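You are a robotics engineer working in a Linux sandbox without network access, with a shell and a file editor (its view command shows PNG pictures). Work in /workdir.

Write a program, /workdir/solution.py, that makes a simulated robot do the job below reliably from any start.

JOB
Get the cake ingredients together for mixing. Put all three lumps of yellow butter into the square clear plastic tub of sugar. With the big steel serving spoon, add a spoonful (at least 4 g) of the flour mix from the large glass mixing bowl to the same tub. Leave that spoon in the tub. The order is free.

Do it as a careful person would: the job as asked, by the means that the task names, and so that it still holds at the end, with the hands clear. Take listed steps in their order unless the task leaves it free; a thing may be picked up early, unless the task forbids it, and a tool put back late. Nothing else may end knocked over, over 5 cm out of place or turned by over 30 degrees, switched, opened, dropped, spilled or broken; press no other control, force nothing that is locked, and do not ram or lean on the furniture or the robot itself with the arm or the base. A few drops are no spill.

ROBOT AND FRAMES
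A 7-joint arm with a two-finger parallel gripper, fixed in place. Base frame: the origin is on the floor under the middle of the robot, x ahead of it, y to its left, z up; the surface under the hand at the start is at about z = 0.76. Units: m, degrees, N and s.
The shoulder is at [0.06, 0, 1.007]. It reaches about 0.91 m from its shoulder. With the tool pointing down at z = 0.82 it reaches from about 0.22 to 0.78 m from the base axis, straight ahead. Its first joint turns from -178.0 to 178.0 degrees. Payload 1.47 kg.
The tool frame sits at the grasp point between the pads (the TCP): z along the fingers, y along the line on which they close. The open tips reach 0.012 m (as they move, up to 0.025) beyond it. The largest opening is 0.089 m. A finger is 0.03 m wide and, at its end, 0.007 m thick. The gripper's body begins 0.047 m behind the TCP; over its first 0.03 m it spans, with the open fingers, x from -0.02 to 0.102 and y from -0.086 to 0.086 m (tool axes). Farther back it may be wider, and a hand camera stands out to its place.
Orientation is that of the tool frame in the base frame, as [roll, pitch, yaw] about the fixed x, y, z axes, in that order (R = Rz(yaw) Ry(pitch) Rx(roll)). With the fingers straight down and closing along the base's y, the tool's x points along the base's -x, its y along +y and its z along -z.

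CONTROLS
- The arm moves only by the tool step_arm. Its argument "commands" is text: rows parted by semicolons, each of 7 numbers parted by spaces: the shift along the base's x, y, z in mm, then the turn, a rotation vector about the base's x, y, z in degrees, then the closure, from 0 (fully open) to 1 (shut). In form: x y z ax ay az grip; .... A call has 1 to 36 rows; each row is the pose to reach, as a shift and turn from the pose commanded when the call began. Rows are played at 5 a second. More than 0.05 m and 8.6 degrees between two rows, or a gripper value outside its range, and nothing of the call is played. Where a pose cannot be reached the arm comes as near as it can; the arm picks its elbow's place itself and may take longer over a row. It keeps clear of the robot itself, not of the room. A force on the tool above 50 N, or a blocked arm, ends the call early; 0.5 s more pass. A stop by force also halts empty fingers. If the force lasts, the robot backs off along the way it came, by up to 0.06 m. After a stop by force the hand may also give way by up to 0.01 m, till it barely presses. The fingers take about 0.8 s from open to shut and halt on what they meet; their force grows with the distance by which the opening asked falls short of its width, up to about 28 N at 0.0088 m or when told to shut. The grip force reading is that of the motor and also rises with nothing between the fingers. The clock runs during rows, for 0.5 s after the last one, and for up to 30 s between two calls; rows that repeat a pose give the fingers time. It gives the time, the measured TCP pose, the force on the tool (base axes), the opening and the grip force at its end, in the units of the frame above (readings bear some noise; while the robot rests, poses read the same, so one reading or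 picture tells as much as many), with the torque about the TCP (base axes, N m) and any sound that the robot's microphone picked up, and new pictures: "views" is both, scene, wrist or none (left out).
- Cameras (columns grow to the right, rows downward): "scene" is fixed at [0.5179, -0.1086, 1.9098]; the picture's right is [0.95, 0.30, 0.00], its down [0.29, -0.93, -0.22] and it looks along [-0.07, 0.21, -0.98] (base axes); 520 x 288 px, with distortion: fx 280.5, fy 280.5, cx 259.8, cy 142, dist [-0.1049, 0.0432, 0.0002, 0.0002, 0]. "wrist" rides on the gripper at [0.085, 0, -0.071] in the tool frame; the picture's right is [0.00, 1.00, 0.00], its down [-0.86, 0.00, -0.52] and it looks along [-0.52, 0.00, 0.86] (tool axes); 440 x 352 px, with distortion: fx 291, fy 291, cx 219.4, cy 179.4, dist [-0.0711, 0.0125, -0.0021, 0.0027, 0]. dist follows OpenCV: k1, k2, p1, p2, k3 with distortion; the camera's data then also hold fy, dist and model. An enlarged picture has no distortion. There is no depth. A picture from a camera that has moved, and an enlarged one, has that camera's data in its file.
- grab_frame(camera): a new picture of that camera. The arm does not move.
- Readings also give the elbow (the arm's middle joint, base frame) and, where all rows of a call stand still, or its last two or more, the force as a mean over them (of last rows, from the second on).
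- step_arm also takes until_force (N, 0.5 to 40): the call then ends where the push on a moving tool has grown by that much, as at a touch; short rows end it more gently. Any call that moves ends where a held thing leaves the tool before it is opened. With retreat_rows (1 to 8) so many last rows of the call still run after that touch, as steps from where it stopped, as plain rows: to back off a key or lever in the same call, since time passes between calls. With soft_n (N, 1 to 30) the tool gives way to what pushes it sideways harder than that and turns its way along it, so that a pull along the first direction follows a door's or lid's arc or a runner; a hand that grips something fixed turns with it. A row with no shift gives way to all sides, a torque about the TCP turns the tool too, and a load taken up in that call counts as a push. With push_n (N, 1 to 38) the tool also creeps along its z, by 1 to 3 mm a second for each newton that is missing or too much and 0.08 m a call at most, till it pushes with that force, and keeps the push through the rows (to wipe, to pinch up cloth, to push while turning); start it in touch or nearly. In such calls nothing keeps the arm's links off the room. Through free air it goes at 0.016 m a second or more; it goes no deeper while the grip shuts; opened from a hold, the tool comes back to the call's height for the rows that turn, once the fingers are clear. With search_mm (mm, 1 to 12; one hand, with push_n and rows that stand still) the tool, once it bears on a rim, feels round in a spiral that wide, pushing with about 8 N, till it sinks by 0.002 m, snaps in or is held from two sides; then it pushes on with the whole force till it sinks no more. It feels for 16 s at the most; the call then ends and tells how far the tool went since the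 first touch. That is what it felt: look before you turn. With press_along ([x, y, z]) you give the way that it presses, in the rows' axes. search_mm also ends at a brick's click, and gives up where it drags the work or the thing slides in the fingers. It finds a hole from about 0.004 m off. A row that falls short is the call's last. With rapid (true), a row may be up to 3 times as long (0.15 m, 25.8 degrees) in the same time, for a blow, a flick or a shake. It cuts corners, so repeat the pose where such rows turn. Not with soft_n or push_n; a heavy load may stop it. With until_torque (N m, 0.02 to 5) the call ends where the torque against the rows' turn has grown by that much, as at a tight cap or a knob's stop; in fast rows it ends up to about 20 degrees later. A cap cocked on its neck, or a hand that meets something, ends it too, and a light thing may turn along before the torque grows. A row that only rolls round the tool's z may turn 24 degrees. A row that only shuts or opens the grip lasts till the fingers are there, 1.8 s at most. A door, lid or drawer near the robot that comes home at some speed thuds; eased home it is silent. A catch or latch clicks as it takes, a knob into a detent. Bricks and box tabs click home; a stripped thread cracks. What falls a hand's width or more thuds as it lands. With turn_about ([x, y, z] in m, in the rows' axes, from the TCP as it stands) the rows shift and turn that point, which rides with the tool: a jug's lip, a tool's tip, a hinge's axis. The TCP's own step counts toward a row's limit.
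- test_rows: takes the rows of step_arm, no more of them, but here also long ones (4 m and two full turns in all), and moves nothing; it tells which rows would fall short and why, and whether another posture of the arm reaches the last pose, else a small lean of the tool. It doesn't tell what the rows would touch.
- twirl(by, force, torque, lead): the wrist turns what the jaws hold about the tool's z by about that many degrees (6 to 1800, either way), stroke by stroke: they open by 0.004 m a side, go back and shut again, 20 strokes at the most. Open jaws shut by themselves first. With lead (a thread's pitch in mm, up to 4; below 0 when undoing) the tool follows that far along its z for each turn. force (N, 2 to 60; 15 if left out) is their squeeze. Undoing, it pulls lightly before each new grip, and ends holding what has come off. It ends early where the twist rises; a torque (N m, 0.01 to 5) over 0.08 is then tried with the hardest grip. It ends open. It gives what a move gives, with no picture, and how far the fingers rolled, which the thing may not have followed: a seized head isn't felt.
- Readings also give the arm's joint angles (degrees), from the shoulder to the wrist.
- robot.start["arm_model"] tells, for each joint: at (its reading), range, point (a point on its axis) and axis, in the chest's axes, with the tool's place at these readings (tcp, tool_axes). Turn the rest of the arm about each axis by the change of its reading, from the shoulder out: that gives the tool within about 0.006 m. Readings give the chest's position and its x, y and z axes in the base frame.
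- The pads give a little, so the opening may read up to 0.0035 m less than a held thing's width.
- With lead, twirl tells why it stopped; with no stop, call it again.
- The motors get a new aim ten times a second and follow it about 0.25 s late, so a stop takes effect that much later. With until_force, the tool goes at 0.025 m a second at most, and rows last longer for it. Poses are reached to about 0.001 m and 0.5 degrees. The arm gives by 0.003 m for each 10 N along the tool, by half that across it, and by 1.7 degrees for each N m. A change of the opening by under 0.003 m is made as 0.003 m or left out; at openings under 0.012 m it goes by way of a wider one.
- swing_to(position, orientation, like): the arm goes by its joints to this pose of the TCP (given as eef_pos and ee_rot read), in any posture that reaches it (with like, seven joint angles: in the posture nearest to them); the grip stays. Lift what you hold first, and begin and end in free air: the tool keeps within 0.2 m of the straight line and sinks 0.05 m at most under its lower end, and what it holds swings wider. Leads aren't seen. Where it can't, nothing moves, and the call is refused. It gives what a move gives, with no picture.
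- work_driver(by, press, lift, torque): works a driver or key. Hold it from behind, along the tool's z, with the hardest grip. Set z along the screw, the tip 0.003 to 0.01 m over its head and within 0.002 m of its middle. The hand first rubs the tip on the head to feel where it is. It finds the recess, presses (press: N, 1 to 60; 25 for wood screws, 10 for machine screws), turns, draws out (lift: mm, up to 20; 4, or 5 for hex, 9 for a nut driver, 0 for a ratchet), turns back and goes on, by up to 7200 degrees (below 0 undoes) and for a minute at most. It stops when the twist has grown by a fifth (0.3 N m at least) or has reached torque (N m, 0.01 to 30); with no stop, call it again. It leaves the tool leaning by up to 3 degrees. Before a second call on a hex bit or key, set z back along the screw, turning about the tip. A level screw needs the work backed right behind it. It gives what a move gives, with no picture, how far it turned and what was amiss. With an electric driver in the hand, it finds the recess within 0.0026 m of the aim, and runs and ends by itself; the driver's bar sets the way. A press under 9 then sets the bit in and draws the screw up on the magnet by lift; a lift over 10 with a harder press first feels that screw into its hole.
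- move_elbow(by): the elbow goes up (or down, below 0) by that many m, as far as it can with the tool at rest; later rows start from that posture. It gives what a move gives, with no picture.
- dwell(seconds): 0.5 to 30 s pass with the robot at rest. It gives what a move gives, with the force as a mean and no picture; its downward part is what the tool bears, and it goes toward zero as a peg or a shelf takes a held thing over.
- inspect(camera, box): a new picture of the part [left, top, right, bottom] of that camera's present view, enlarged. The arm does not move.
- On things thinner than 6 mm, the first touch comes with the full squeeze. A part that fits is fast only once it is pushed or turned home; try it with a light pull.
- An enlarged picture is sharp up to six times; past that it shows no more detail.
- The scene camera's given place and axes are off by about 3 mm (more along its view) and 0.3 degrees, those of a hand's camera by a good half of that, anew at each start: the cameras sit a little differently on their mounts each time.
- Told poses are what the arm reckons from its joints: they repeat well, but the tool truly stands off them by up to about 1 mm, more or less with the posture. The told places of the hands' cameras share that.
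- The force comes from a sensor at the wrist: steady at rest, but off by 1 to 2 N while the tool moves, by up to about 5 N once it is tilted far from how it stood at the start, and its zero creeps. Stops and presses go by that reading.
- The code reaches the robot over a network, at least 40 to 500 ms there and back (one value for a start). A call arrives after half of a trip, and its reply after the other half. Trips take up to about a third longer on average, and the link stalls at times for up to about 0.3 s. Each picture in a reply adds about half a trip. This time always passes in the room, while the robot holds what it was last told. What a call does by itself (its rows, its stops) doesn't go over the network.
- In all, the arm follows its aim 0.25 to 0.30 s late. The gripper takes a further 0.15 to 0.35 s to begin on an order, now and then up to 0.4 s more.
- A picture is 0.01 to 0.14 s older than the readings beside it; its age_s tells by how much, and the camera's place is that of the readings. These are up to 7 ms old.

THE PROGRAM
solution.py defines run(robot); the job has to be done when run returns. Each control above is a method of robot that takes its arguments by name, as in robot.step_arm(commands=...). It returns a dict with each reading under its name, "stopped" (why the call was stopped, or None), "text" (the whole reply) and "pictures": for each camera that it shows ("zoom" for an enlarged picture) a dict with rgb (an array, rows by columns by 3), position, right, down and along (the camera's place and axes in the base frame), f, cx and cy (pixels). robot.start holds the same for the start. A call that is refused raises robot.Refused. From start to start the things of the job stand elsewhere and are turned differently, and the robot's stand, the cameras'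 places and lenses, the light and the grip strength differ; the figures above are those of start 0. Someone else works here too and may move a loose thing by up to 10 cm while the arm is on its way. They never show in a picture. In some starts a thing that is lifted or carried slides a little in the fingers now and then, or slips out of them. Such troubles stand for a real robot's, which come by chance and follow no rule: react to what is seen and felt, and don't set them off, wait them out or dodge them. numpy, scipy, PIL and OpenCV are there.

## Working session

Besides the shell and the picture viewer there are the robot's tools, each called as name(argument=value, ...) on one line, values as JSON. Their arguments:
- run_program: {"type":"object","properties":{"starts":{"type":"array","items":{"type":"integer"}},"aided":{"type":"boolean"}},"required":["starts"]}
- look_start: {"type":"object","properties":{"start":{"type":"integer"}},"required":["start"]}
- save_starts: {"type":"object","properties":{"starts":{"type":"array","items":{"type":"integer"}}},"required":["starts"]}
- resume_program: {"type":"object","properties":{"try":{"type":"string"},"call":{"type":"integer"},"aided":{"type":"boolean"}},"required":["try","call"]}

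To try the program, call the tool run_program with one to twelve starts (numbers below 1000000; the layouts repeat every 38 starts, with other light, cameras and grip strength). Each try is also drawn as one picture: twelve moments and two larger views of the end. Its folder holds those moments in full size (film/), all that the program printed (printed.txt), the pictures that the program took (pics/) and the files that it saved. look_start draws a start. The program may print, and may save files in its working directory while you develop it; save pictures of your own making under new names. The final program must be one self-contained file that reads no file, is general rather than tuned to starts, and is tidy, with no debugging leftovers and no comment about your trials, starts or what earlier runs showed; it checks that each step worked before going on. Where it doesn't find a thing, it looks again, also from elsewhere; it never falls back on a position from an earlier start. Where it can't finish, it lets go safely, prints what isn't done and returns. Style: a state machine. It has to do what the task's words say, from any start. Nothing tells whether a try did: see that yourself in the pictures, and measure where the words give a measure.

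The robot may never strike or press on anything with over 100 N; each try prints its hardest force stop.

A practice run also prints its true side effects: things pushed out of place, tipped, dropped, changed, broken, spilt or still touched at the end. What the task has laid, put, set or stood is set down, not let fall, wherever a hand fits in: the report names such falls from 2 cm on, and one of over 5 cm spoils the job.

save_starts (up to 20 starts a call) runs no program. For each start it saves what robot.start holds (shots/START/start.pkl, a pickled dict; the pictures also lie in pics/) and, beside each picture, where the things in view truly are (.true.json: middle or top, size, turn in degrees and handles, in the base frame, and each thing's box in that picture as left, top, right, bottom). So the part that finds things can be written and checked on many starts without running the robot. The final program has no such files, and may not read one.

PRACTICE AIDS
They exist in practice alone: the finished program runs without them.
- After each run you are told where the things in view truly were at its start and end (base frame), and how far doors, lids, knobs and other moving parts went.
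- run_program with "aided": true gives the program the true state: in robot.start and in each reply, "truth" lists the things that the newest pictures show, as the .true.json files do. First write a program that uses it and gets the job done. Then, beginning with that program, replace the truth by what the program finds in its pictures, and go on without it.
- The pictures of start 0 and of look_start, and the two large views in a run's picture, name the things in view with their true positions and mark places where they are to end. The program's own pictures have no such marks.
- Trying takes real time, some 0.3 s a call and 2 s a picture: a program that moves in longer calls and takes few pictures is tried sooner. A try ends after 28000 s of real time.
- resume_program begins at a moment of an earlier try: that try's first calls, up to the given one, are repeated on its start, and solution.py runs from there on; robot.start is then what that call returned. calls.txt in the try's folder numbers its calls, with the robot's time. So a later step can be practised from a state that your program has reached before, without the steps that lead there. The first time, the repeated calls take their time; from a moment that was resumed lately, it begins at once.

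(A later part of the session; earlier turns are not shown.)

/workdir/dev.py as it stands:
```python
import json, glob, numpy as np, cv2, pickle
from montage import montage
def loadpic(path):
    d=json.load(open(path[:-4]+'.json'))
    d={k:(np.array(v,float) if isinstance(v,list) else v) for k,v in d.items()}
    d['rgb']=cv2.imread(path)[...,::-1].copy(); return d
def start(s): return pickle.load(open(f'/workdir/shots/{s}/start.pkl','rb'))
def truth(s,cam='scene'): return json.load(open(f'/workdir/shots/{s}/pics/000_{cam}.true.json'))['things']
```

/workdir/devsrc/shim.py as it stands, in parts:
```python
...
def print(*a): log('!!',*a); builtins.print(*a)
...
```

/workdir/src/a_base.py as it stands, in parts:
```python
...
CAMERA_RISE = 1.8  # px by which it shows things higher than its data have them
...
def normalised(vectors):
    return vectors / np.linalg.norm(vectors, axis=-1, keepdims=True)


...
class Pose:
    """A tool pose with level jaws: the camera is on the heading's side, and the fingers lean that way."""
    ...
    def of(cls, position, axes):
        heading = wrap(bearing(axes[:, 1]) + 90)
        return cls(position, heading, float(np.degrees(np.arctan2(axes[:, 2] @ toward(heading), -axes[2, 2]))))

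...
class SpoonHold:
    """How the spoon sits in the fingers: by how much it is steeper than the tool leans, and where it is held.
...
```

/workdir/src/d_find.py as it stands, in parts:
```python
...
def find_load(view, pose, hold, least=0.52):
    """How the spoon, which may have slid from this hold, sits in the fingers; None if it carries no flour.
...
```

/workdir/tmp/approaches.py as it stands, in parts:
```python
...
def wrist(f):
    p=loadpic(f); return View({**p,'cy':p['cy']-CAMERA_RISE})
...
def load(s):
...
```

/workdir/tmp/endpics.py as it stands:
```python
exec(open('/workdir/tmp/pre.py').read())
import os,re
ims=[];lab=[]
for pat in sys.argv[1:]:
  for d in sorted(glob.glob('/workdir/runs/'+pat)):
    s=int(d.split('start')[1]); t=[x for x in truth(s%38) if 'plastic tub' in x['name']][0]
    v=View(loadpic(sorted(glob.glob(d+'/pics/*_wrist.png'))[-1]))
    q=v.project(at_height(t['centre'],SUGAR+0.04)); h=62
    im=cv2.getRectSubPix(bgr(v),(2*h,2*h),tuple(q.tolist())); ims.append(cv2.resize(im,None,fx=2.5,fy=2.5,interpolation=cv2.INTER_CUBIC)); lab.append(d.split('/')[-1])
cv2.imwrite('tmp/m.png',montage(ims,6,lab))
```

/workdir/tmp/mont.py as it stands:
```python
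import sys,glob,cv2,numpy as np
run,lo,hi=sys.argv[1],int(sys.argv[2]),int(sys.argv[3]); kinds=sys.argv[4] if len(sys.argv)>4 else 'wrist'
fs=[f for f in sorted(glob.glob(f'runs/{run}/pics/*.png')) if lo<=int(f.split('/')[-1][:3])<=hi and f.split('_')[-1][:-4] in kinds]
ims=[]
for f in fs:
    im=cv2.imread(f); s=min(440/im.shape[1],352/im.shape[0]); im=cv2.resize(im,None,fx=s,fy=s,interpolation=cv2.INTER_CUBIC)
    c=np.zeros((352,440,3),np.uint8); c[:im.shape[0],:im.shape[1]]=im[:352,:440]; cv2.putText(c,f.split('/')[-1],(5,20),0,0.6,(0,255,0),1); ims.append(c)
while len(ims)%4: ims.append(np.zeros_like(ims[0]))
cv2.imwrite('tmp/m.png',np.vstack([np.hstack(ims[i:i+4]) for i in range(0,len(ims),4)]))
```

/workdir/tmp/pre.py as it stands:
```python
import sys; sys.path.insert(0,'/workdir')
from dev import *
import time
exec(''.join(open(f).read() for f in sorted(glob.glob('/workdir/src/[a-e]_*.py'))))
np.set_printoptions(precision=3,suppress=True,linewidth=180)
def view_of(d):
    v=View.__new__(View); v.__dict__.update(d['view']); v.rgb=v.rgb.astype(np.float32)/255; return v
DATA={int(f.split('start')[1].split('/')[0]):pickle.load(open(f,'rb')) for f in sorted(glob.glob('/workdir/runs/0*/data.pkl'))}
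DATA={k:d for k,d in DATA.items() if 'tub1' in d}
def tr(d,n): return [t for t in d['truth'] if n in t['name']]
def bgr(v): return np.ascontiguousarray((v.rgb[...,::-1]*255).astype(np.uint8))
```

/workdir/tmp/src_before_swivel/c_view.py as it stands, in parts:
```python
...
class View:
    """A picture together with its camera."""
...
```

run_program(starts=[333,335,298,299,300,301,302,303,304,305,306,307])

```text
start 333: the program ran to its end; ended at 360 s after 183 calls; force stops 0; side effects: none; picture: runs/077_start333/film.png
truly, at the start (base frame, m): butter piece middle [0.268, 0.248, 0.784], turned 29.0 degrees; clear plastic tub middle [0.553, 0.233, 0.831], turned 62.0 degrees; butter piece middle [0.509, 0.6, 0.789], turned 172.0 degrees; butter piece middle [0.557, 0.476, 0.782], turned 151.0 degrees; steel serving spoon middle [0.702, -0.01, 0.833], turned -173.0 degrees; large glass mixing bowl middle [0.654, -0.017, 0.813], turned -90.0 degrees
truly, at the end (base frame, m): butter piece middle [0.558, 0.203, 0.809], turned -102.0 degrees; clear plastic tub middle [0.553, 0.233, 0.831], turned 62.0 degrees; butter piece middle [0.564, 0.239, 0.792], turned -110.0 degrees; butter piece middle [0.518, 0.226, 0.802], turned 96.0 degrees; steel serving spoon middle [0.564, 0.199, 0.872], turned 108.0 degrees; large glass mixing bowl middle [0.654, -0.017, 0.813], turned -90.0 degrees; steel salt mill middle [0.718, 0.4, 0.812], turned -90.0 degrees; baking powder lid middle [0.794, 0.052, 0.857], turned -105.0 degrees; strawberry middle [0.776, 0.31, 0.781], turned 8.0 degrees; strawberry middle [0.797, 0.278, 0.78], turned -134.0 degrees; strawberry middle [0.794, 0.328, 0.784], turned 71.0 degrees; strawberry middle [0.817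, 0.264, 0.788], turned -168.0 degrees; strawberry middle [0.78, 0.354, 0.781], turned 33.0 degrees; strawberry middle [0.807, 0.351, 0.797], turned -40.0 degrees; strawberry middle [0.814, 0.299, 0.784], turned -62.0 degrees; strawberry middle [0.827, 0.325, 0.804], turned 44.0 degrees
truly, parts that move: salt mill plunger slides from 0 (shut) to 16 (open) mm: -0 at the start, -0 to -0 on the way, -0 at the end; kitchen scale tare button slides from 0 (shut) to 2 (open) mm: -0 at the start, -0 to -0 on the way, -0 at the end
Done: the butter, a spoonful of flour and the spoon are in the tub.

start 335: the program ran to its end; ended at 470 s after 228 calls; force stops 0; side effects: none; picture: runs/077_start335/film.png
truly, at the start (base frame, m): butter piece middle [0.123, 0.603, 0.784], turned 51.0 degrees; clear plastic tub middle [0.345, 0.61, 0.831], turned -29.0 degrees; butter piece middle [0.016, 0.876, 0.789], turned -89.0 degrees; butter piece middle [0.076, 0.556, 0.782], turned -152.0 degrees; steel serving spoon middle [0.539, 0.525, 0.833], turned -128.0 degrees; large glass mixing bowl middle [0.51, 0.486, 0.813], turned -45.0 degrees
truly, at the end (base frame, m): butter piece middle [0.371, 0.612, 0.799], turned -171.0 degrees; clear plastic tub middle [0.345, 0.61, 0.831], turned -29.0 degrees; butter piece middle [0.315, 0.613, 0.815], turned 177.0 degrees; butter piece middle [0.335, 0.606, 0.789], turned -26.0 degrees; steel serving spoon middle [0.392, 0.622, 0.888], turned -166.0 degrees; large glass mixing bowl middle [0.51, 0.486, 0.813], turned -45.0 degrees; baking powder lid middle [0.56, 0.634, 0.857], turned -60.0 degrees; salt mill plunger middle [0.259, 0.826, 0.878], slid to -0.0 (shut 0.0, open 0.016); white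 baking powder tub middle [0.56, 0.634, 0.81], turned -60.0 degrees; steel salt mill middle [0.259, 0.826, 0.812], turned -45.0 degrees; gold butter wrapper middle [0.493, 0.707, 0.788], turned -67.0 degrees; strawberry middle [0.426, 0.8, 0.788], turned -123.0 degrees; strawberry middle [0.364, 0.803, 0.781], turned 53.0 degrees; strawberry middle [0.402, 0.795, 0.78], turned -89.0 degrees; strawberry middle [0.43, 0.84, 0.804], turned -63.0 degrees; strawberry middle [0.399, 0.823, 0.784], turned -17.0 degrees
truly, parts that move: salt mill plunger slides from 0 (shut) to 16 (open) mm: -0 at the start, -0 to -0 on the way, -0 at the end; kitchen scale tare button slides from 0 (shut) to 2 (open) mm: -0 at the start, -0 to -0 on the way, -0 at the end
grip_lump: the lump is no longer where it was seen
Not done. Not known to be in the tub: a spoonful of flour.

start 298: the program ran to its end; ended at 362 s after 198 calls; force stops 0; side effects: none; picture: runs/077_start298/film.png
truly, at the start (base frame, m): butter piece middle [0.453, 0.318, 0.784], turned -23.0 degrees; clear plastic tub middle [0.576, 0.174, 0.831], turned -163.0 degrees; butter piece middle [0.586, 0.577, 0.789], turned 117.0 degrees; butter piece middle [0.614, 0.29, 0.782], turned -132.0 degrees; steel serving spoon middle [0.752, -0.06, 0.833], turned -173.0 degrees; large glass mixing bowl middle [0.704, -0.067, 0.813], turned -90.0 degrees
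truly, at the end (base frame, m): butter piece middle [0.547, 0.196, 0.797], turned -108.0 degrees; clear plastic tub middle [0.575, 0.174, 0.831], turned -163.0 degrees; butter piece middle [0.61, 0.162, 0.826], turned 60.0 degrees; butter piece middle [0.586, 0.169, 0.786], turned 163.0 degrees; steel serving spoon middle [0.589, 0.201, 0.862], turned -118.0 degrees; large glass mixing bowl middle [0.704, -0.067, 0.813], turned -90.0 degrees; salt mill plunger middle [0.768, 0.35, 0.878], slid to -0.0 (shut 0.0, open 0.016); steel salt mill middle [0.768, 0.35, 0.812], turned -90.0 degrees; baking powder lid middle [0.844, 0.002, 0.857], turned -105.0 degrees; strawberry middle [0.826, 0.26, 0.781], turned 8.0 degrees; strawberry middle [0.847, 0.228, 0.78], turned -134.0 degrees; strawberry middle [0.844, 0.278, 0.784], turned 71.0 degrees; strawberry middle [0.83, 0.304, 0.781], turned 33.0 degrees; strawberry middle [0.867, 0.214, 0.788], turned -168.0 degrees; strawberry middle [0.857, 0.301, 0.797], turned -40.0 degrees; strawberry middle [0.864, 0.249, 0.784], turned -62.0 degrees
truly, parts that move: salt mill plunger slides from 0 (shut) to 16 (open) mm: -0 at the start, -0 to -0 on the way, -0 at the end
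Done: the butter, a spoonful of flour and the spoon are in the tub.

start 299: the program ran to its end; ended at 365 s after 193 calls; force stops 0; side effects: none; picture: runs/077_start299/film.png
truly, at the start (base frame, m): butter piece middle [0.623, 0.392, 0.784], turned 17.0 degrees; clear plastic tub middle [0.517, 0.232, 0.831], turned 96.0 degrees; butter piece middle [0.504, 0.35, 0.789], turned -37.0 degrees; butter piece middle [0.655, 0.15, 0.782], turned -136.0 degrees; steel serving spoon middle [0.702, -0.06, 0.833], turned -173.0 degrees; large glass mixing bowl middle [0.654, -0.067, 0.813], turned -90.0 degrees
truly, at the end (base frame, m): butter piece middle [0.492, 0.253, 0.806], turned 166.0 degrees; clear plastic tub middle [0.517, 0.233, 0.831], turned 96.0 degrees; butter piece middle [0.517, 0.215, 0.786], turned 8.0 degrees; butter piece middle [0.54, 0.261, 0.801], turned -25.0 degrees; steel serving spoon middle [0.539, 0.26, 0.869], turned -131.0 degrees; large glass mixing bowl middle [0.654, -0.067, 0.813], turned -90.0 degrees; salt mill plunger middle [0.718, 0.35, 0.878], slid to -0.0 (shut 0.0, open 0.016); steel salt mill middle [0.718, 0.35, 0.812], turned -90.0 degrees; strawberry middle [0.776, 0.26, 0.781], turned 8.0 degrees; strawberry middle [0.78, 0.304, 0.781], turned 33.0 degrees; strawberry middle [0.794, 0.278, 0.784], turned 71.0 degrees; strawberry middle [0.807, 0.301, 0.797], turned -40.0 degrees; strawberry middle [0.797, 0.228, 0.78], turned -134.0 degrees; strawberry middle [0.827, 0.275, 0.804], turned 44.0 degrees; strawberry middle [0.814, 0.249, 0.784], turned -62.0 degrees; strawberry middle [0.817, 0.214, 0.788], turned -168.0 degrees
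truly, parts that move: salt mill plunger slides from 0 (shut) to 16 (open) mm: -0 at the start, -0 to -0 on the way, -0 at the end
Done: the butter, a spoonful of flour and the spoon are in the tub.

start 300: the program ran to its end; ended at 387 s after 194 calls; force stops 0; side effects: none; picture: runs/077_start300/film.png
truly, at the start (base frame, m): butter piece middle [0.598, 0.402, 0.784], turned -29.0 degrees; clear plastic tub middle [0.678, 0.144, 0.831], turned 112.0 degrees; butter piece middle [0.602, 0.478, 0.789], turned 23.0 degrees; butter piece middle [0.596, 0.299, 0.782], turned 64.0 degrees; steel serving spoon middle [0.752, -0.06, 0.833], turned -173.0 degrees; large glass mixing bowl middle [0.704, -0.067, 0.813], turned -90.0 degrees
truly, at the end (base frame, m): butter piece middle [0.714, 0.132, 0.799], turned -150.0 degrees; clear plastic tub middle [0.678, 0.144, 0.831], turned 113.0 degrees; butter piece middle [0.684, 0.169, 0.793], turned -98.0 degrees; butter piece middle [0.669, 0.113, 0.797], turned 81.0 degrees; steel serving spoon middle [0.709, 0.129, 0.871], turned 160.0 degrees; large glass mixing bowl middle [0.704, -0.067, 0.813], turned -90.0 degrees; salt mill plunger middle [0.768, 0.351, 0.878], slid to -0.0 (shut 0.0, open 0.016); baking powder lid middle [0.844, 0.002, 0.857], turned -105.0 degrees; steel salt mill middle [0.768, 0.351, 0.812], turned -90.0 degrees; white baking powder tub middle [0.844, 0.002, 0.81], turned -105.0 degrees; strawberry middle [0.826, 0.26, 0.781], turned 8.0 degrees; strawberry middle [0.867, 0.214, 0.788], turned -168.0 degrees; strawberry middle [0.847, 0.228, 0.78], turned -134.0 degrees; gold butter wrapper middle [0.848, 0.101, 0.788], turned -112.0 degrees;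 strawberry middle [0.898, 0.24, 0.804], turned -108.0 degrees; strawberry middle [0.864, 0.249, 0.784], turned -62.0 degrees
truly, parts that move: salt mill plunger slides from 0 (shut) to 16 (open) mm: -0 at the start, -0 to -0 on the way, -0 at the end
Done: the butter, a spoonful of flour and the spoon are in the tub.

start 301: the program ran to its end; ended at 412 s after 214 calls; force stops 0; side effects: none; picture: runs/077_start301/film.png
truly, at the start (base frame, m): butter piece middle [0.393, 0.229, 0.784], turned 121.0 degrees; clear plastic tub middle [0.468, 0.021, 0.831], turned -72.0 degrees; butter piece middle [0.586, 0.208, 0.789], turned 132.0 degrees; butter piece middle [0.72, 0.19, 0.782], turned -94.0 degrees; steel serving spoon middle [0.652, -0.31, 0.833], turned -173.0 degrees; large glass mixing bowl middle [0.604, -0.317, 0.813], turned -90.0 degrees
truly, at the end (base frame, m): butter piece middle [0.498, 0.014, 0.796], turned 65.0 degrees; clear plastic tub middle [0.468, 0.021, 0.831], turned -72.0 degrees; butter piece middle [0.469, 0.056, 0.806], turned 91.0 degrees; butter piece middle [0.446, 0.018, 0.793], turned -123.0 degrees; steel serving spoon middle [0.483, 0.053, 0.87], turned -115.0 degrees; large glass mixing bowl middle [0.604, -0.317, 0.813], turned -90.0 degrees; salt mill plunger middle [0.668, 0.1, 0.878], slid to -0.0 (shut 0.0, open 0.016); steel salt mill middle [0.668, 0.1, 0.812], turned -90.0 degrees; strawberry middle [0.726, 0.01, 0.781], turned 8.0 degrees; strawberry middle [0.73, 0.054, 0.781], turned 33.0 degrees; strawberry middle [0.756, 0.051, 0.797], turned -40.0 degrees; strawberry middle [0.744, 0.028, 0.784], turned 71.0 degrees; strawberry middle [0.747, -0.022, 0.78],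 turned -134.0 degrees; strawberry middle [0.777, 0.025, 0.804], turned 44.0 degrees; strawberry middle [0.764, -0.001, 0.784], turned -62.0 degrees; strawberry middle [0.756, 0.078, 0.78], turned -70.0 degrees
truly, parts that move: salt mill plunger slides from 0 (shut) to 16 (open) mm: -0 at the start, -0 to -0 on the way, -0 at the end
scoop: the held thing slipped
Done: the butter, a spoonful of flour and the spoon are in the tub.

start 302: the program ran to its end; ended at 390 s after 197 calls; force stops 0; side effects: none; picture: runs/077_start302/film.png
truly, at the start (base frame, m): butter piece middle [0.307, 0.346, 0.784], turned 166.0 degrees; clear plastic tub middle [0.445, 0.113, 0.831], turned 156.0 degrees; butter piece middle [0.31, 0.501, 0.789], turned 146.0 degrees; butter piece middle [0.518, 0.329, 0.782], turned -21.0 degrees; steel serving spoon middle [0.702, -0.06, 0.833], turned -173.0 degrees; large glass mixing bowl middle [0.654, -0.067, 0.813], turned -90.0 degrees; salt mill plunger middle [0.718, 0.35, 0.878], slid to -0.0 (shut 0.0, open 0.016)
truly, at the end (base frame, m): butter piece middle [0.42, 0.119, 0.798], turned -165.0 degrees; clear plastic tub middle [0.445, 0.113, 0.831], turned 156.0 degrees; butter piece middle [0.451, 0.08, 0.797], turned -113.0 degrees; butter piece middle [0.472, 0.136, 0.792], turned -80.0 degrees; steel serving spoon middle [0.458, 0.08, 0.871], turned 110.0 degrees; large glass mixing bowl middle [0.654, -0.067, 0.813], turned -90.0 degrees; salt mill plunger middle [0.718, 0.35, 0.878], slid to -0.0 (shut 0.0, open 0.016); baking powder lid middle [0.794, 0.002, 0.857], turned -105.0 degrees
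truly, parts that move: salt mill plunger slides from 0 (shut) to 16 (open) mm: -0 at the start, -0 to -0 on the way, -0 at the end
Done: the butter, a spoonful of flour and the spoon are in the tub.

start 303: the program ran to its end; ended at 385 s after 201 calls; force stops 0; side effects: none; picture: runs/077_start303/film.png
truly, at the start (base frame, m): butter piece middle [0.436, -0.626, 0.784], turned 59.0 degrees; clear plastic tub middle [0.219, -0.635, 0.831], turned 170.0 degrees; butter piece middle [0.634, -0.611, 0.789], turned 170.0 degrees; butter piece middle [0.367, -0.637, 0.782], turned 93.0 degrees; steel serving spoon middle [-0.01, -0.702, 0.833], turned 97.0 degrees; large glass mixing bowl middle [-0.017, -0.654, 0.813], turned 180.0 degrees
truly, at the end (base frame, m): butter piece middle [0.201, -0.612, 0.815], turned 76.0 degrees; clear plastic tub middle [0.219, -0.635, 0.831], turned 170.0 degrees; butter piece middle [0.223, -0.645, 0.79], turned 133.0 degrees; butter piece middle [0.246, -0.666, 0.812], turned 170.0 degrees; steel serving spoon middle [0.192, -0.653, 0.867], turned 35.0 degrees; large glass mixing bowl middle [-0.017, -0.654, 0.813], turned 180.0 degrees; salt mill plunger middle [0.401, -0.718, 0.878], slid to -0.0 (shut 0.0, open 0.016); baking powder lid middle [0.052, -0.794, 0.857], turned 165.0 degrees; steel salt mill middle [0.401, -0.718, 0.812], turned 180.0 degrees; strawberry middle [0.31, -0.776, 0.781], turned -82.0 degrees; strawberry middle [0.264, -0.817, 0.788], turned 102.0 degrees; strawberry middle [0.278, -0.797, 0.78], turned 136.0 degrees; strawberry middle [0.325, -0.827, 0.804], turned -46.0 degrees; strawberry middle [0.328, -0.794, 0.784], turned -19.0 degrees; strawberry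 middle [0.29, -0.848, 0.804], turned 162.0 degrees; strawberry middle [0.299, -0.814, 0.784], turned -152.0 degrees
truly, parts that move: salt mill plunger slides from 0 (shut) to 16 (open) mm: -0 at the start, -0 to -0 on the way, -0 at the end; kitchen scale tare button slides from 0 (shut) to 2 (open) mm: -0 at the start, -0 to -0 on the way, -0 at the end
Done: the butter, a spoonful of flour and the spoon are in the tub.

start 304: the program ran to its end; ended at 385 s after 196 calls; force stops 0; side effects: none; picture: runs/077_start304/film.png
truly, at the start (base frame, m): butter piece middle [0.321, 0.377, 0.784], turned 103.0 degrees; clear plastic tub middle [0.593, 0.16, 0.831], turned 107.0 degrees; butter piece middle [0.673, 0.537, 0.789], turned -97.0 degrees; butter piece middle [0.437, 0.208, 0.782], turned -145.0 degrees; steel serving spoon middle [0.702, -0.06, 0.833], turned -173.0 degrees; large glass mixing bowl middle [0.654, -0.067, 0.813], turned -90.0 degrees
truly, at the end (base frame, m): butter piece middle [0.598, 0.187, 0.798], turned 149.0 degrees; clear plastic tub middle [0.593, 0.16, 0.831], turned 107.0 degrees; butter piece middle [0.593, 0.131, 0.794], turned -118.0 degrees; butter piece middle [0.629, 0.156, 0.799], turned -145.0 degrees; steel serving spoon middle [0.623, 0.144, 0.87], turned 153.0 degrees; large glass mixing bowl middle [0.654, -0.067, 0.813], turned -90.0 degrees; salt mill plunger middle [0.718, 0.351, 0.878], slid to -0.0 (shut 0.0, open 0.016); baking powder lid middle [0.794, 0.002, 0.857], turned -105.0 degrees; steel salt mill middle [0.718, 0.351, 0.812], turned -90.0 degrees; strawberry middle [0.776, 0.26, 0.781], turned 8.0 degrees; strawberry middle [0.797, 0.228, 0.78], turned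 -134.0 degrees; strawberry middle [0.817, 0.214, 0.788], turned -168.0 degrees; white baking powder tub middle [0.794, 0.002, 0.81], turned -105.0 degrees; gold butter wrapper middle [0.798, 0.101, 0.788], turned -112.0 degrees; strawberry middle [0.794, 0.278, 0.784], turned 71.0 degrees; strawberry middle [0.814, 0.249, 0.784], turned -62.0 degrees
truly, parts that move: salt mill plunger slides from 0 (shut) to 16 (open) mm: -0 at the start, -0 to -0 on the way, -0 at the end; kitchen scale tare button slides from 0 (shut) to 2 (open) mm: -0 at the start, -0 to -0 on the way, -0 at the end
Done: the butter, a spoonful of flour and the spoon are in the tub.

start 305: the program ran to its end; ended at 529 s after 245 calls; force stops 0; side effects: none; picture: runs/077_start305/film.png
truly, at the start (base frame, m): butter piece middle [0.582, 0.056, 0.784], turned 80.0 degrees; clear plastic tub middle [0.564, 0.229, 0.831], turned 91.0 degrees; butter piece middle [0.426, 0.171, 0.789], turned 54.0 degrees; butter piece middle [0.507, 0.385, 0.782], turned 13.0 degrees; steel serving spoon middle [0.702, -0.11, 0.833], turned -173.0 degrees; large glass mixing bowl middle [0.654, -0.117, 0.813], turned -90.0 degrees
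truly, at the end (base frame, m): butter piece middle [0.557, 0.261, 0.819], turned -146.0 degrees; clear plastic tub middle [0.565, 0.228, 0.831], turned 91.0 degrees; butter piece middle [0.595, 0.214, 0.797], turned 41.0 degrees; butter piece middle [0.545, 0.239, 0.791], turned 2.0 degrees; steel serving spoon middle [0.586, 0.25, 0.862], turned -134.0 degrees; large glass mixing bowl middle [0.654, -0.117, 0.813], turned -90.0 degrees; salt mill plunger middle [0.718, 0.3, 0.878], slid to -0.0 (shut 0.0, open 0.016); steel salt mill middle [0.718, 0.3, 0.812], turned -90.0 degrees; strawberry middle [0.776, 0.21, 0.781], turned 8.0 degrees; strawberry middle [0.78, 0.254, 0.781], turned 33.0 degrees; strawberry middle [0.807, 0.251, 0.797], turned -40.0 degrees; strawberry middle [0.794, 0.228, 0.784], turned 71.0 degrees; strawberry middle [0.827, 0.225, 0.804], turned 44.0 degrees; strawberry middle [0.797, 0.178, 0.78], turned -134.0 degrees; strawberry middle [0.806, 0.278, 0.78], turned -70.0 degrees; strawberry middle [0.814, 0.199, 0.784], turned -62.0 degrees
truly, parts that move: salt mill plunger slides from 0 (shut) to 16 (open) mm: -0 at the start, -0 to -0 on the way, -0 at the end
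grip_lump: the held thing slipped
Done: the butter, a spoonful of flour and the spoon are in the tub.

start 306: the program ran to its end; ended at 361 s after 187 calls; force stops 0; side effects: none; picture: runs/077_start306/film.png
truly, at the start (base frame, m): butter piece middle [0.562, 0.408, 0.784], turned 121.0 degrees; clear plastic tub middle [0.496, 0.191, 0.831], turned 58.0 degrees; butter piece middle [0.316, 0.279, 0.789], turned -64.0 degrees; butter piece middle [0.655, 0.262, 0.782], turned -24.0 degrees; steel serving spoon middle [0.702, -0.11, 0.833], turned -173.0 degrees; large glass mixing bowl middle [0.654, -0.117, 0.813], turned -90.0 degrees
truly, at the end (base frame, m): butter piece middle [0.458, 0.18, 0.823], turned 82.0 degrees; clear plastic tub middle [0.497, 0.191, 0.831], turned 58.0 degrees; butter piece middle [0.53, 0.192, 0.82], turned -65.0 degrees; butter piece middle [0.488, 0.189, 0.792], turned 11.0 degrees; steel serving spoon middle [0.504, 0.161, 0.864], turned 103.0 degrees; large glass mixing bowl middle [0.654, -0.117, 0.813], turned -90.0 degrees; salt mill plunger middle [0.718, 0.3, 0.878], slid to -0.0 (shut 0.0, open 0.016); steel salt mill middle [0.718, 0.3, 0.812], turned -90.0 degrees; strawberry middle [0.776, 0.21, 0.781], turned 8.0 degrees; strawberry middle [0.78, 0.254, 0.781], turned 33.0 degrees; strawberry middle [0.794, 0.228, 0.784], turned 71.0 degrees; strawberry middle [0.807, 0.251, 0.797], turned -40.0 degrees; strawberry middle [0.797, 0.178, 0.78], turned -134.0 degrees
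truly, parts that move: salt mill plunger slides from 0 (shut) to 16 (open) mm: -0 at the start, -0 to -0 on the way, -0 at the end
grip_lump: the held thing slipped
Done: the butter, a spoonful of flour and the spoon are in the tub.

start 307: the program ran to its end; ended at 372 s after 196 calls; force stops 0; side effects: none; picture: runs/077_start307/film.png
truly, at the start (base frame, m): butter piece middle [0.565, 0.407, 0.784], turned 69.0 degrees; clear plastic tub middle [0.555, 0.093, 0.831], turned 40.0 degrees; butter piece middle [0.49, 0.414, 0.789], turned 73.0 degrees; butter piece middle [0.621, 0.222, 0.782], turned -11.0 degrees; steel serving spoon middle [0.702, -0.11, 0.833], turned -173.0 degrees; large glass mixing bowl middle [0.654, -0.117, 0.813], turned -90.0 degrees
truly, at the end (base frame, m): butter piece middle [0.521, 0.093, 0.791], turned 100.0 degrees; clear plastic tub middle [0.555, 0.093, 0.831], turned 40.0 degrees; butter piece middle [0.571, 0.094, 0.803], turned 94.0 degrees; butter piece middle [0.553, 0.132, 0.813], turned -4.0 degrees; steel serving spoon middle [0.555, 0.129, 0.877], turned -93.0 degrees; large glass mixing bowl middle [0.654, -0.117, 0.813], turned -90.0 degrees; salt mill plunger middle [0.718, 0.3, 0.878], slid to -0.0 (shut 0.0, open 0.016); baking powder lid middle [0.794, -0.048, 0.857], turned -105.0 degrees; steel salt mill middle [0.718, 0.3, 0.812], turned -90.0 degrees; strawberry middle [0.776, 0.21, 0.781], turned 8.0 degrees; white baking powder tub middle [0.794, -0.048, 0.81], turned -105.0 degrees; strawberry middle [0.797, 0.178, 0.78], turned -134.0 degrees; gold butter wrapper middle [0.798, 0.051, 0.788], turned -112.0 degrees; strawberry middle [0.817, 0.164, 0.788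], turned -168.0 degrees; strawberry middle [0.794, 0.228, 0.784], turned 71.0 degrees; strawberry middle [0.814, 0.199, 0.784], turned -62.0 degrees
truly, parts that move: salt mill plunger slides from 0 (shut) to 16 (open) mm: -0 at the start, -0 to -0 on the way, -0 at the end
Done: the butter, a spoonful of flour and the spoon are in the tub.
```

```bash
cd /workdir && cp solution.py tmp/final_077.py && python tmp/endpics.py '077*' && cp tmp/m.png tmp/m_end.png && ls runs/077_start335/pics | grep png | tail -12 && tail -32 runs/077_start335/calls.txt && python tmp/mont.py 077_start335 225 300 wrist
```

```text
230_wrist.png
233_scene.png
234_zoom.png
237_wrist.png
239_wrist.png
241_wrist.png
247_wrist.png
249_wrist.png
251_wrist.png
256_wrist.png
259_wrist.png
268_wrist.png
197 393.5 s inspect
198 398.5 s step_arm
199 399.9 s swing_to
200 400.1 s grab_frame
201 405.2 s step_arm
202 405.4 s grab_frame
203 407.5 s step_arm
204 407.6 s grab_frame
205 414.3 s step_arm
206 417.3 s step_arm
207 418.8 s step_arm
208 422.3 s step_arm
209 422.4 s grab_frame
210 430.5 s step_arm
211 430.6 s grab_frame
212 434.1 s step_arm
213 434.3 s grab_frame
214 444.0 s step_arm
215 445.7 s step_arm
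216 447.4 s dwell
217 447.6 s grab_frame
218 450.8 s step_arm
219 452.5 s dwell
220 452.6 s grab_frame
221 456.1 s step_arm
222 458.0 s step_arm
223 459.6 s step_arm
224 461.9 s step_arm
225 464.2 s step_arm
226 466.7 s step_arm
227 469.5 s step_arm
228 469.7 s grab_frame
```

View /workdir/tmp/m_end.png

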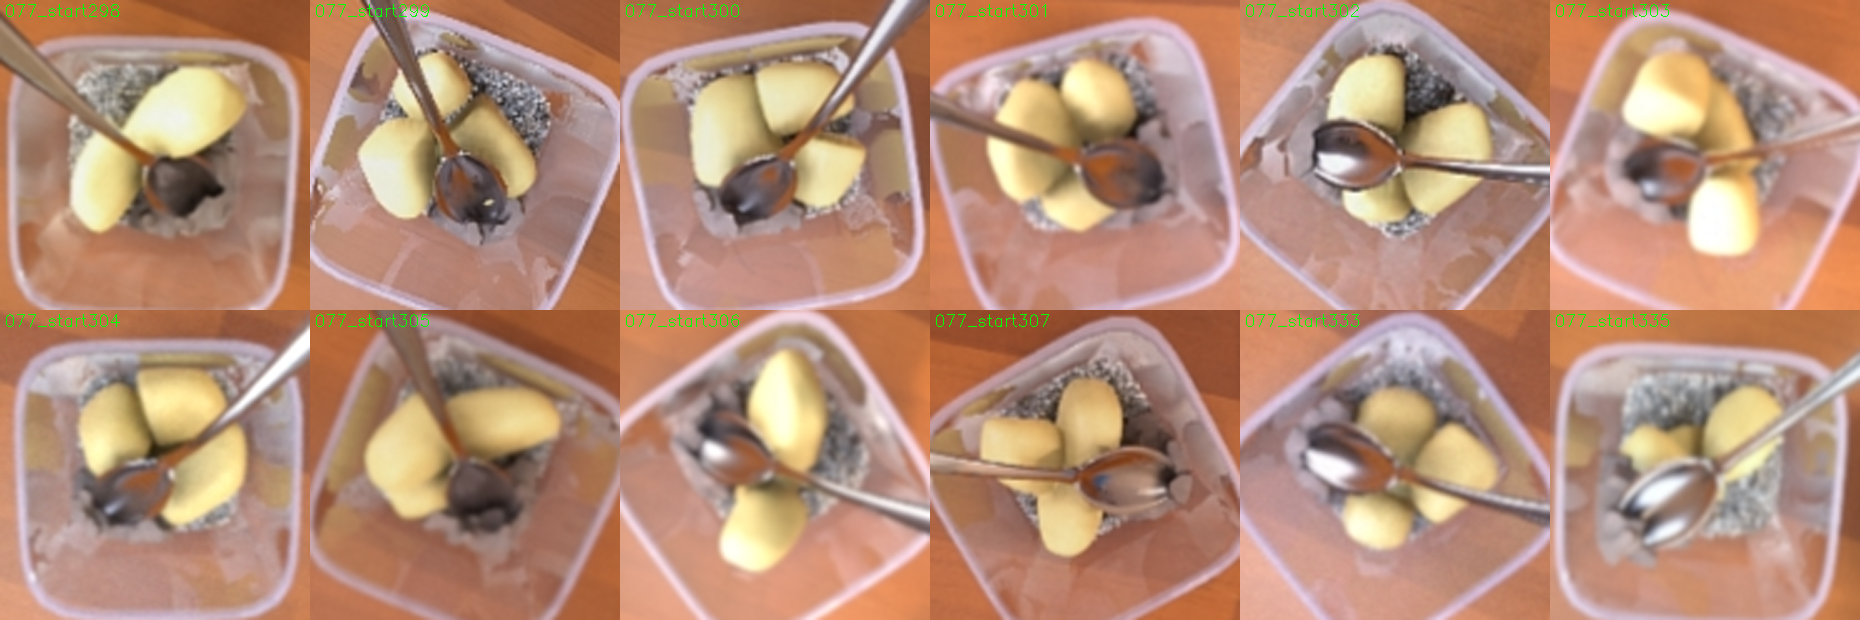

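View /workdir/tmp/m.png

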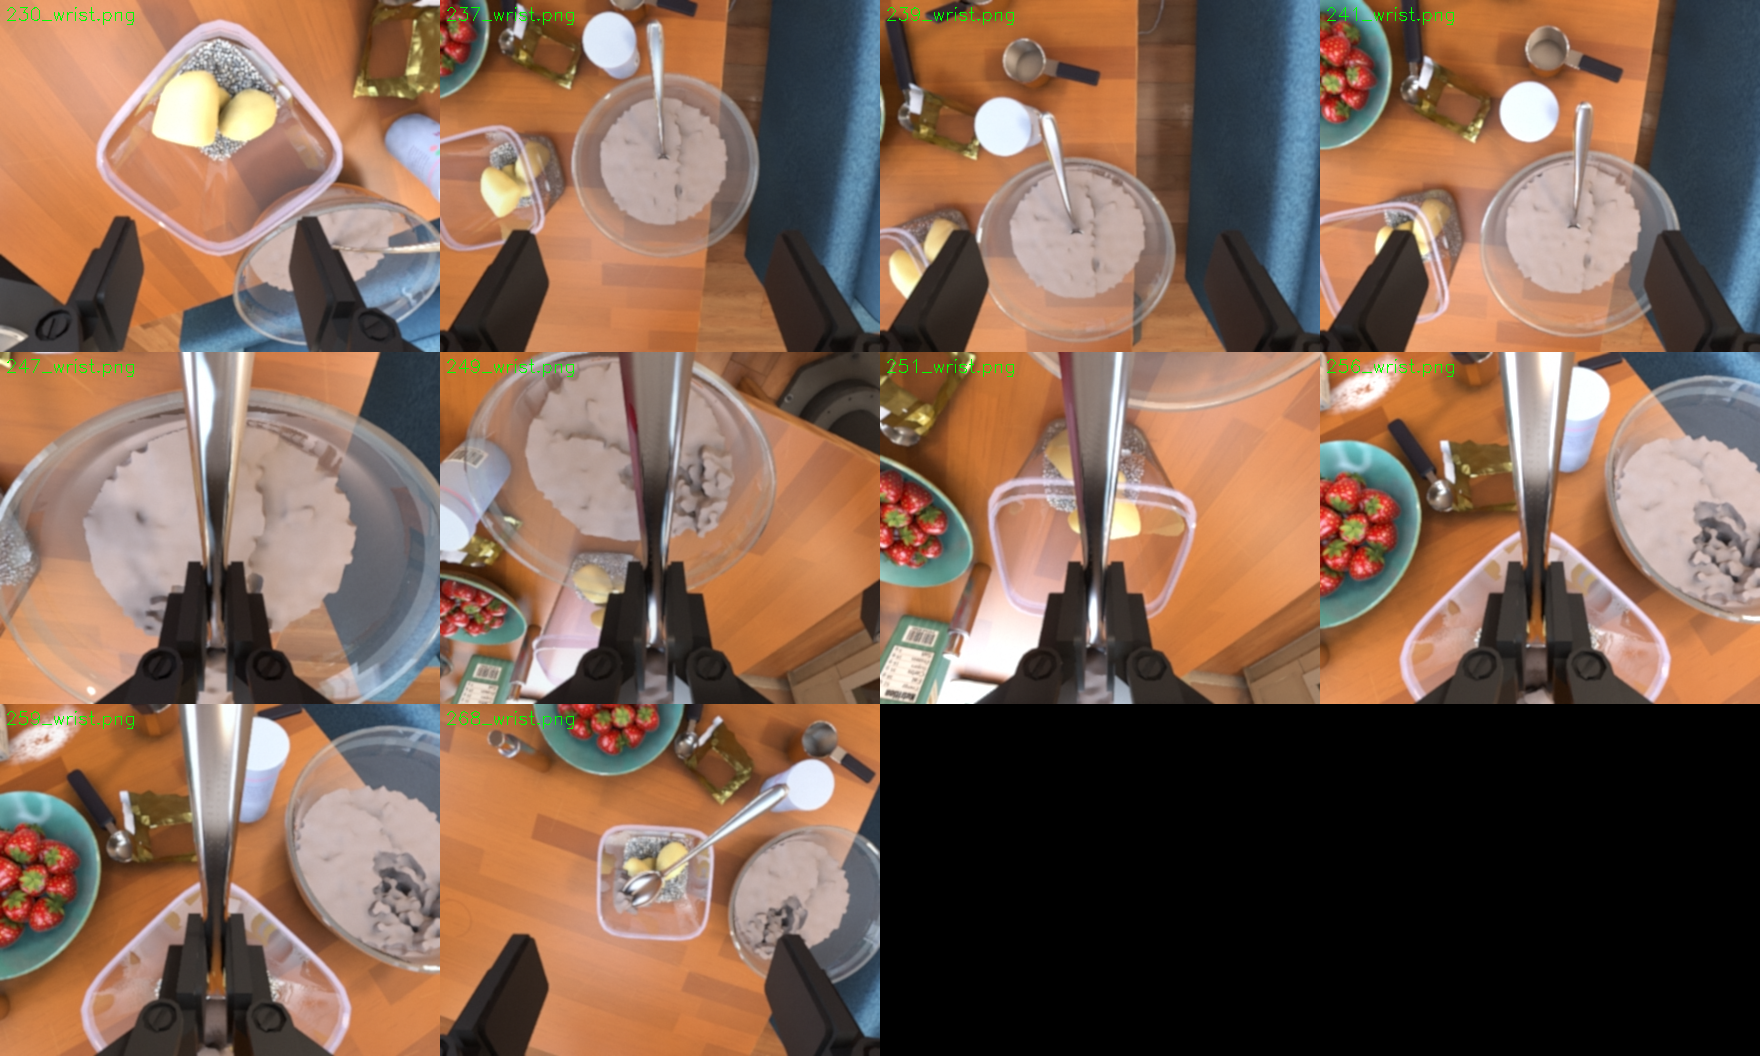

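```bash
cd /workdir && python - <<'E'
import cv2,numpy as np
ims=[]
for r,ns in (('077_start335',(247,251,256,259)),('076_start297',(221,225))):
    for n in ns:
        im=cv2.imread(f'runs/{r}/pics/{n:03d}_wrist.png')[262:352,175:265]
        im=cv2.resize(im,None,fx=3.3,fy=3.3,interpolation=cv2.INTER_CUBIC); cv2.putText(im,f'{r[-3:]} {n}',(5,20),0,0.6,(0,255,0),1); ims.append(im)
top=np.hstack(ims)
e=cv2.resize(cv2.imread('runs/077_start335/pics/268_wrist.png')[110:250,145:285],(594,594),interpolation=cv2.INTER_CUBIC)
import glob
f=sorted(glob.glob('runs/077_start301/pics/*wrist.png'))[-1]
e2=cv2.resize(cv2.imread(f)[110:250,145:285],(594,594),interpolation=cv2.INTER_CUBIC)
f=sorted(glob.glob('runs/076_start291/pics/*wrist.png'))[-1]
e3=cv2.resize(cv2.imread(f)[110:250,145:285],(594,594),interpolation=cv2.INTER_CUBIC)
cv2.imwrite('tmp/m_z.png',np.vstack([top,np.hstack([e,e2,e3])]))
E
ls runs/077_start301/pics | grep png | tail -18 | tr '\n' ' '; tail -42 runs/077_start301/calls.txt | tr '\n' ';'; grep -n "def find_load" -A42 src/d_find.py
```

```text
171_wrist.png 193_wrist.png 198_wrist.png 202_scene.png 203_zoom.png 206_wrist.png 208_wrist.png 210_wrist.png 220_scene.png 221_zoom.png 223_wrist.png 225_wrist.png 227_wrist.png 233_wrist.png 235_wrist.png 237_wrist.png 241_wrist.png 249_wrist.png 173 318.2 s swing_to;174 318.3 s grab_frame;175 323.4 s step_arm;176 323.5 s grab_frame;177 325.4 s step_arm;178 325.5 s grab_frame;179 332.8 s step_arm;180 335.6 s step_arm;181 337.1 s step_arm;182 339.0 s step_arm;183 340.6 s dwell;184 342.0 s step_arm;185 344.3 s step_arm;186 348.9 s step_arm;187 349.0 s grab_frame;188 349.7 s inspect;189 354.1 s step_arm;190 354.2 s grab_frame;191 359.3 s step_arm;192 359.4 s grab_frame;193 361.4 s step_arm;194 361.5 s grab_frame;195 368.9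 s step_arm;196 371.8 s step_arm;197 373.2 s step_arm;198 377.1 s step_arm;199 377.1 s grab_frame;200 382.0 s step_arm;201 382.1 s grab_frame;202 387.4 s step_arm;203 387.5 s grab_frame;204 393.3 s step_arm;205 394.9 s dwell;206 395.0 s grab_frame;207 397.4 s step_arm;208 400.9 s step_arm;209 402.2 s step_arm;210 403.6 s step_arm;211 405.7 s step_arm;212 408.1 s step_arm;213 411.6 s step_arm;214 411.7 s grab_frame;222:def find_load(view, pose, hold, least=0.52):
223-    """How the spoon, which may have slid from this hold, sits in the fingers; None if it carries no flour.
224-
225-    Between the fingers the head mirrors the shaded foot of a heap, as a dark band that has the bright neck on one
226-    side and the pale heap on the other.
227-    """
228-    shade = np.log(view.smooth(0.7).max(-1) + 0.05)
229-    across = np.arange(-0.004, 0.0041, 0.001)[:, None, None] + np.array([[-0.002], [0], [0.002]])
230-
231-    def darkening(guess):
232-        neck, band, heap = (
233-            view.sample(shade, guess.spoon(pose).point(np.arange(*stations, 0.002), across), np.nan).mean((1, 2))
234-            for stations in ((-0.046, -0.028), (-0.056, -0.05), (-0.08, -0.072)))
235-        return np.where(heap - band > 0.2, neck - band, 0).max()
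236-
237-    best = max(map(SpoonHold, np.arange(hold.pitch - 9, 38, 0.5)), key=darkening)
238-    return best if darkening(best) > least else None
239-
240-
241-def find_swivel(view, pose, hold):
242-    """The hold, or a steeper one if the spoon has swivelled far down in the fingers.
243-
244-    Its handle then stands close before the camera, so that its edges show far apart, or it has passed out of view.
245-    """
246-    logs = np.log(view.smooth() + 0.1)
247-    across, along = (np.linalg.norm(cv2.Sobel(logs, -1, *order), axis=-1) / 8 for order in ((1, 0), (0, 1)))
248-    upright = np.tanh((across - along) / 0.03)
249-    rows, stations = np.arange(0, 0.48 * view.size[1], 2), np.arange(0.12, 0, -0.002)
250-
251-    def edge_fit(pitch, side):
252-        edge = view.project(replace(hold, pitch=pitch).spoon(pose).point(stations, side * Spoon.half_width(stations)))
253-        columns = np.interp(rows, edge[:, 1], edge[:, 0]) + np.arange(-14, 15)[:, None]
254-        on_edge = ndimage.map_coordinates(upright, np.broadcast_arrays(rows, columns), order=1)
255-        return ndimage.maximum_filter1d(on_edge.mean(-1), 3)
256-
257-    pitches = np.arange(-8.0, 45.0)
258-    fits = np.array([np.minimum(edge_fit(pitch, -1), edge_fit(pitch, 1)).max() for pitch in pitches])
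259-    seen = replace(hold, pitch=pitches[fits > 0.8 * fits.max()].max() if fits.max() > 0.2 else HANGING)
260-    return seen if seen.swivelled else hold
261-
262-
263-def shows_handle(view, tub, heading):
264-    """Whether a strip as wide as the handle, and unlike what lies on both sides, stands out of the tub this way."""
```

View /workdir/tmp/m_z.png

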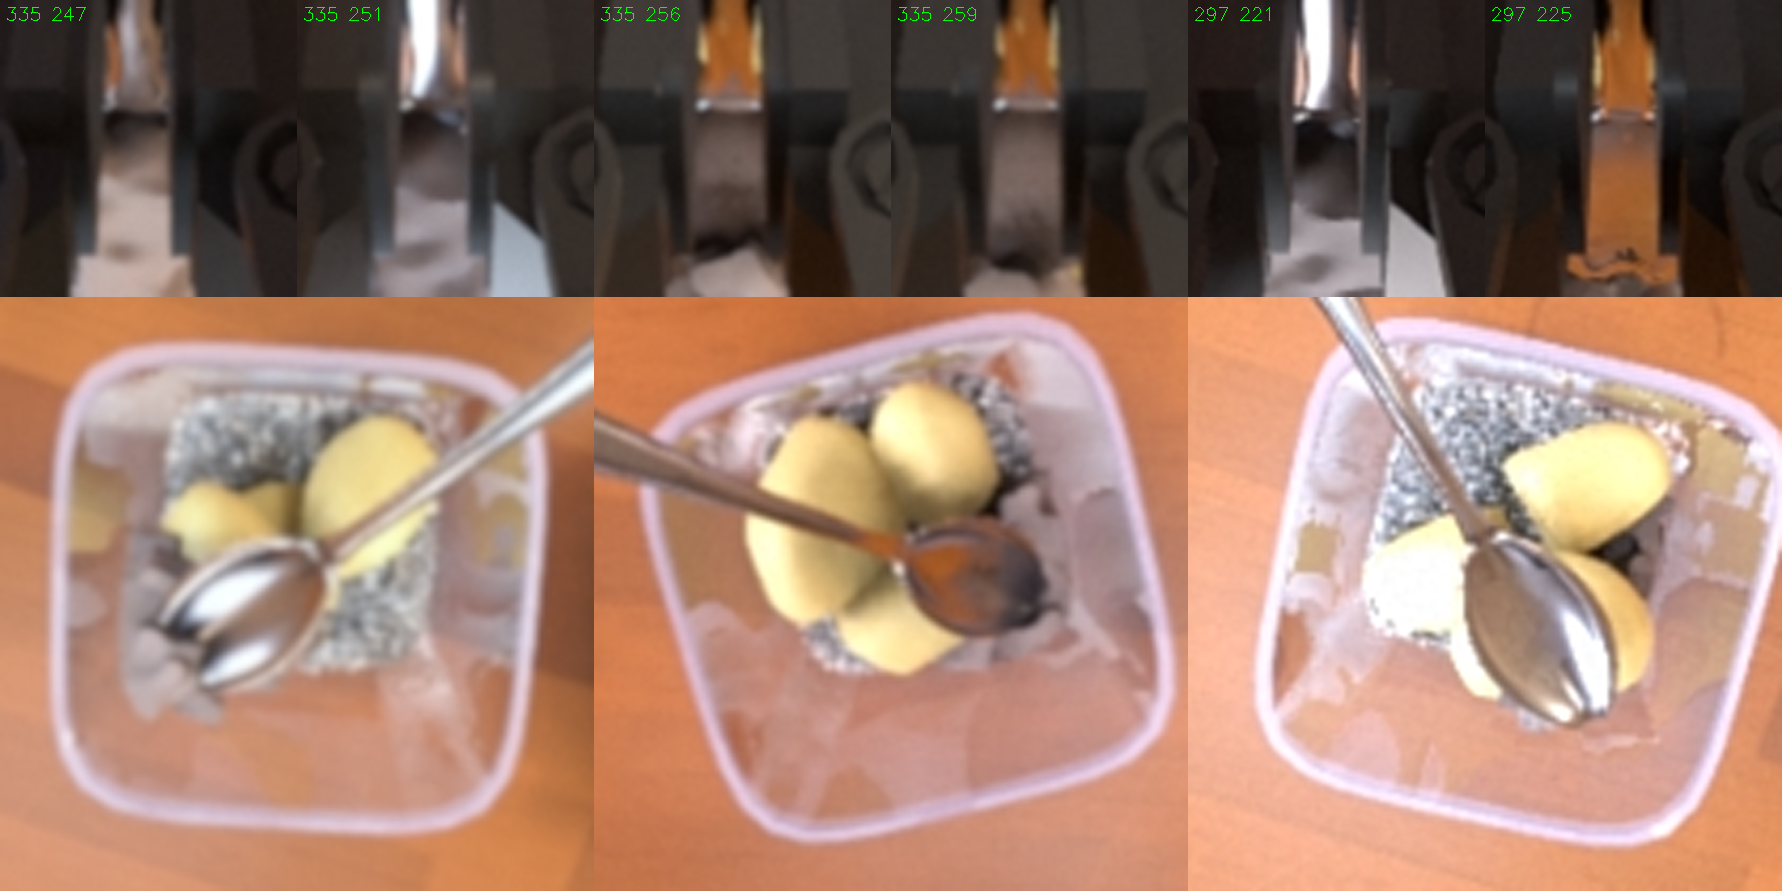

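```bash
cd /workdir && cat > tmp/t_after.py <<'E'
exec(open('/workdir/tmp/pre.py').read())
import json
def shot(f):
    p=loadpic(f); j=json.load(open(f[:-3]+'json'))
    r,dn,al=(np.array(j[k]) for k in('right','down','along'))
    cam=normalised(np.array([[0,1,0],[-0.86,0,-0.52],[-0.52,0,0.86]],float))
    R=np.array([r,dn,al]).T@cam
    return View({**p,'cy':p['cy']-CAMERA_RISE}),Pose.of(np.array(j['position'])-R@np.array([0.085,0,-0.071]),R)
for d in sorted(glob.glob('runs/07[67]_start*')):
    fs=sorted(glob.glob(d+'/pics/*wrist.png'))[-6:]
    hold=SpoonHold(6.0); out=[]
    for f in fs:
        v,pose=shot(f)
        if v.rgb[300,165:195].mean()>0.3 or pose.p[2]>1.02: continue
        h=find_load(v,pose,hold,least=0.38 if pose.lean<20 else 0.52)
        out.append(f'{f[-13:-10]} lean {pose.lean:3.0f}: {h and h.pitch}')
        if h and pose.lean<20: hold=h
    print(d[5:],' | '.join(out))
E
python tmp/t_after.py
```

```text
076_start286 228 lean  -1: 13.5 | 230 lean -12: 13.0 | 232 lean -12: 13.0 | 236 lean  46: None
076_start287 238 lean  -1: 15.0 | 240 lean -13: 15.0 | 242 lean -14: 17.0 | 246 lean  42: None
076_start288 221 lean  -1: 8.5 | 223 lean  -7: 9.0 | 225 lean  -7: 9.0 | 229 lean  51: None
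076_start289 260 lean  -1: 16.5 | 262 lean -15: 16.0 | 264 lean -14: 16.0 | 268 lean  44: None
076_start290 235 lean  -0: 13.0 | 237 lean -11: 13.5 | 239 lean -12: 13.5 | 243 lean  46: None
076_start291 296 lean  -1: 10.0 | 298 lean  -7: 10.5 | 300 lean  -8: 10.5 | 303 lean  50: None
076_start292 279 lean  -1: 13.5 | 281 lean -11: 14.0 | 283 lean -11: 14.0 | 286 lean  46: None
076_start293 208 lean  -1: 13.0 | 210 lean -11: 13.5 | 212 lean -11: 13.5 | 216 lean  46: None
076_start294 209 lean  -1: 18.0 | 211 lean -16: 17.5 | 213 lean -16: 17.5 | 217 lean  42: None
076_start295 236 lean  -1: 7.5 | 238 lean  -5: 6.5 | 240 lean  -4: 7.5 | 244 lean  53: None
076_start296 319 lean  -1: 16.0 | 321 lean -14: 15.5 | 323 lean -14: 15.5 | 326 lean  44: None
076_start297 209 lean -11: 12.0 | 212 lean -10: 12.5 | 219 lean -10: 12.0 | 221 lean -10: 12.0 | 225 lean  47: None
077_start298 217 lean  -1: 12.5 | 219 lean -11: 14.5 | 221 lean -12: 14.5 | 225 lean  46: None
077_start299 212 lean  -1: 11.5 | 214 lean  -9: 12.0 | 216 lean  -9: 13.0 | 220 lean  47: None
077_start300 214 lean  -1: 11.0 | 216 lean  -9: 11.0 | 218 lean  -8: 11.0 | 222 lean  49: None
077_start301 233 lean  -1: 4.0 | 235 lean  -2: 4.0 | 237 lean  -2: 3.5 | 241 lean  56: None
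077_start302 215 lean  -1: 12.0 | 217 lean -10: 12.0 | 219 lean -10: 12.0 | 223 lean  48: None
077_start303 220 lean  -1: 14.5 | 222 lean -12: 14.5 | 224 lean -13: 14.0 | 228 lean  45: None
077_start304 215 lean  -1: 16.0 | 217 lean -14: 16.0 | 219 lean -14: 16.0 | 223 lean  44: None
077_start305 269 lean  -1: 16.5 | 271 lean -15: 17.0 | 273 lean -15: 17.0 | 277 lean  43: None
077_start306 204 lean  -1: 13.0 | 206 lean -11: 11.0 | 209 lean -10: 11.5 | 212 lean  48: None
077_start307 215 lean  -1: 15.0 | 217 lean -13: 13.5 | 219 lean -11: 13.5 | 223 lean  47: None
077_start333 200 lean  -1: 13.5 | 202 lean -11: 14.0 | 205 lean -12: 14.0 | 208 lean  46: None
077_start335 247 lean  -1: 14.0 | 249 lean -12: 14.0 | 251 lean -12: 14.0 | 256 lean  47: 14.0 | 259 lean  46: 14.0
```

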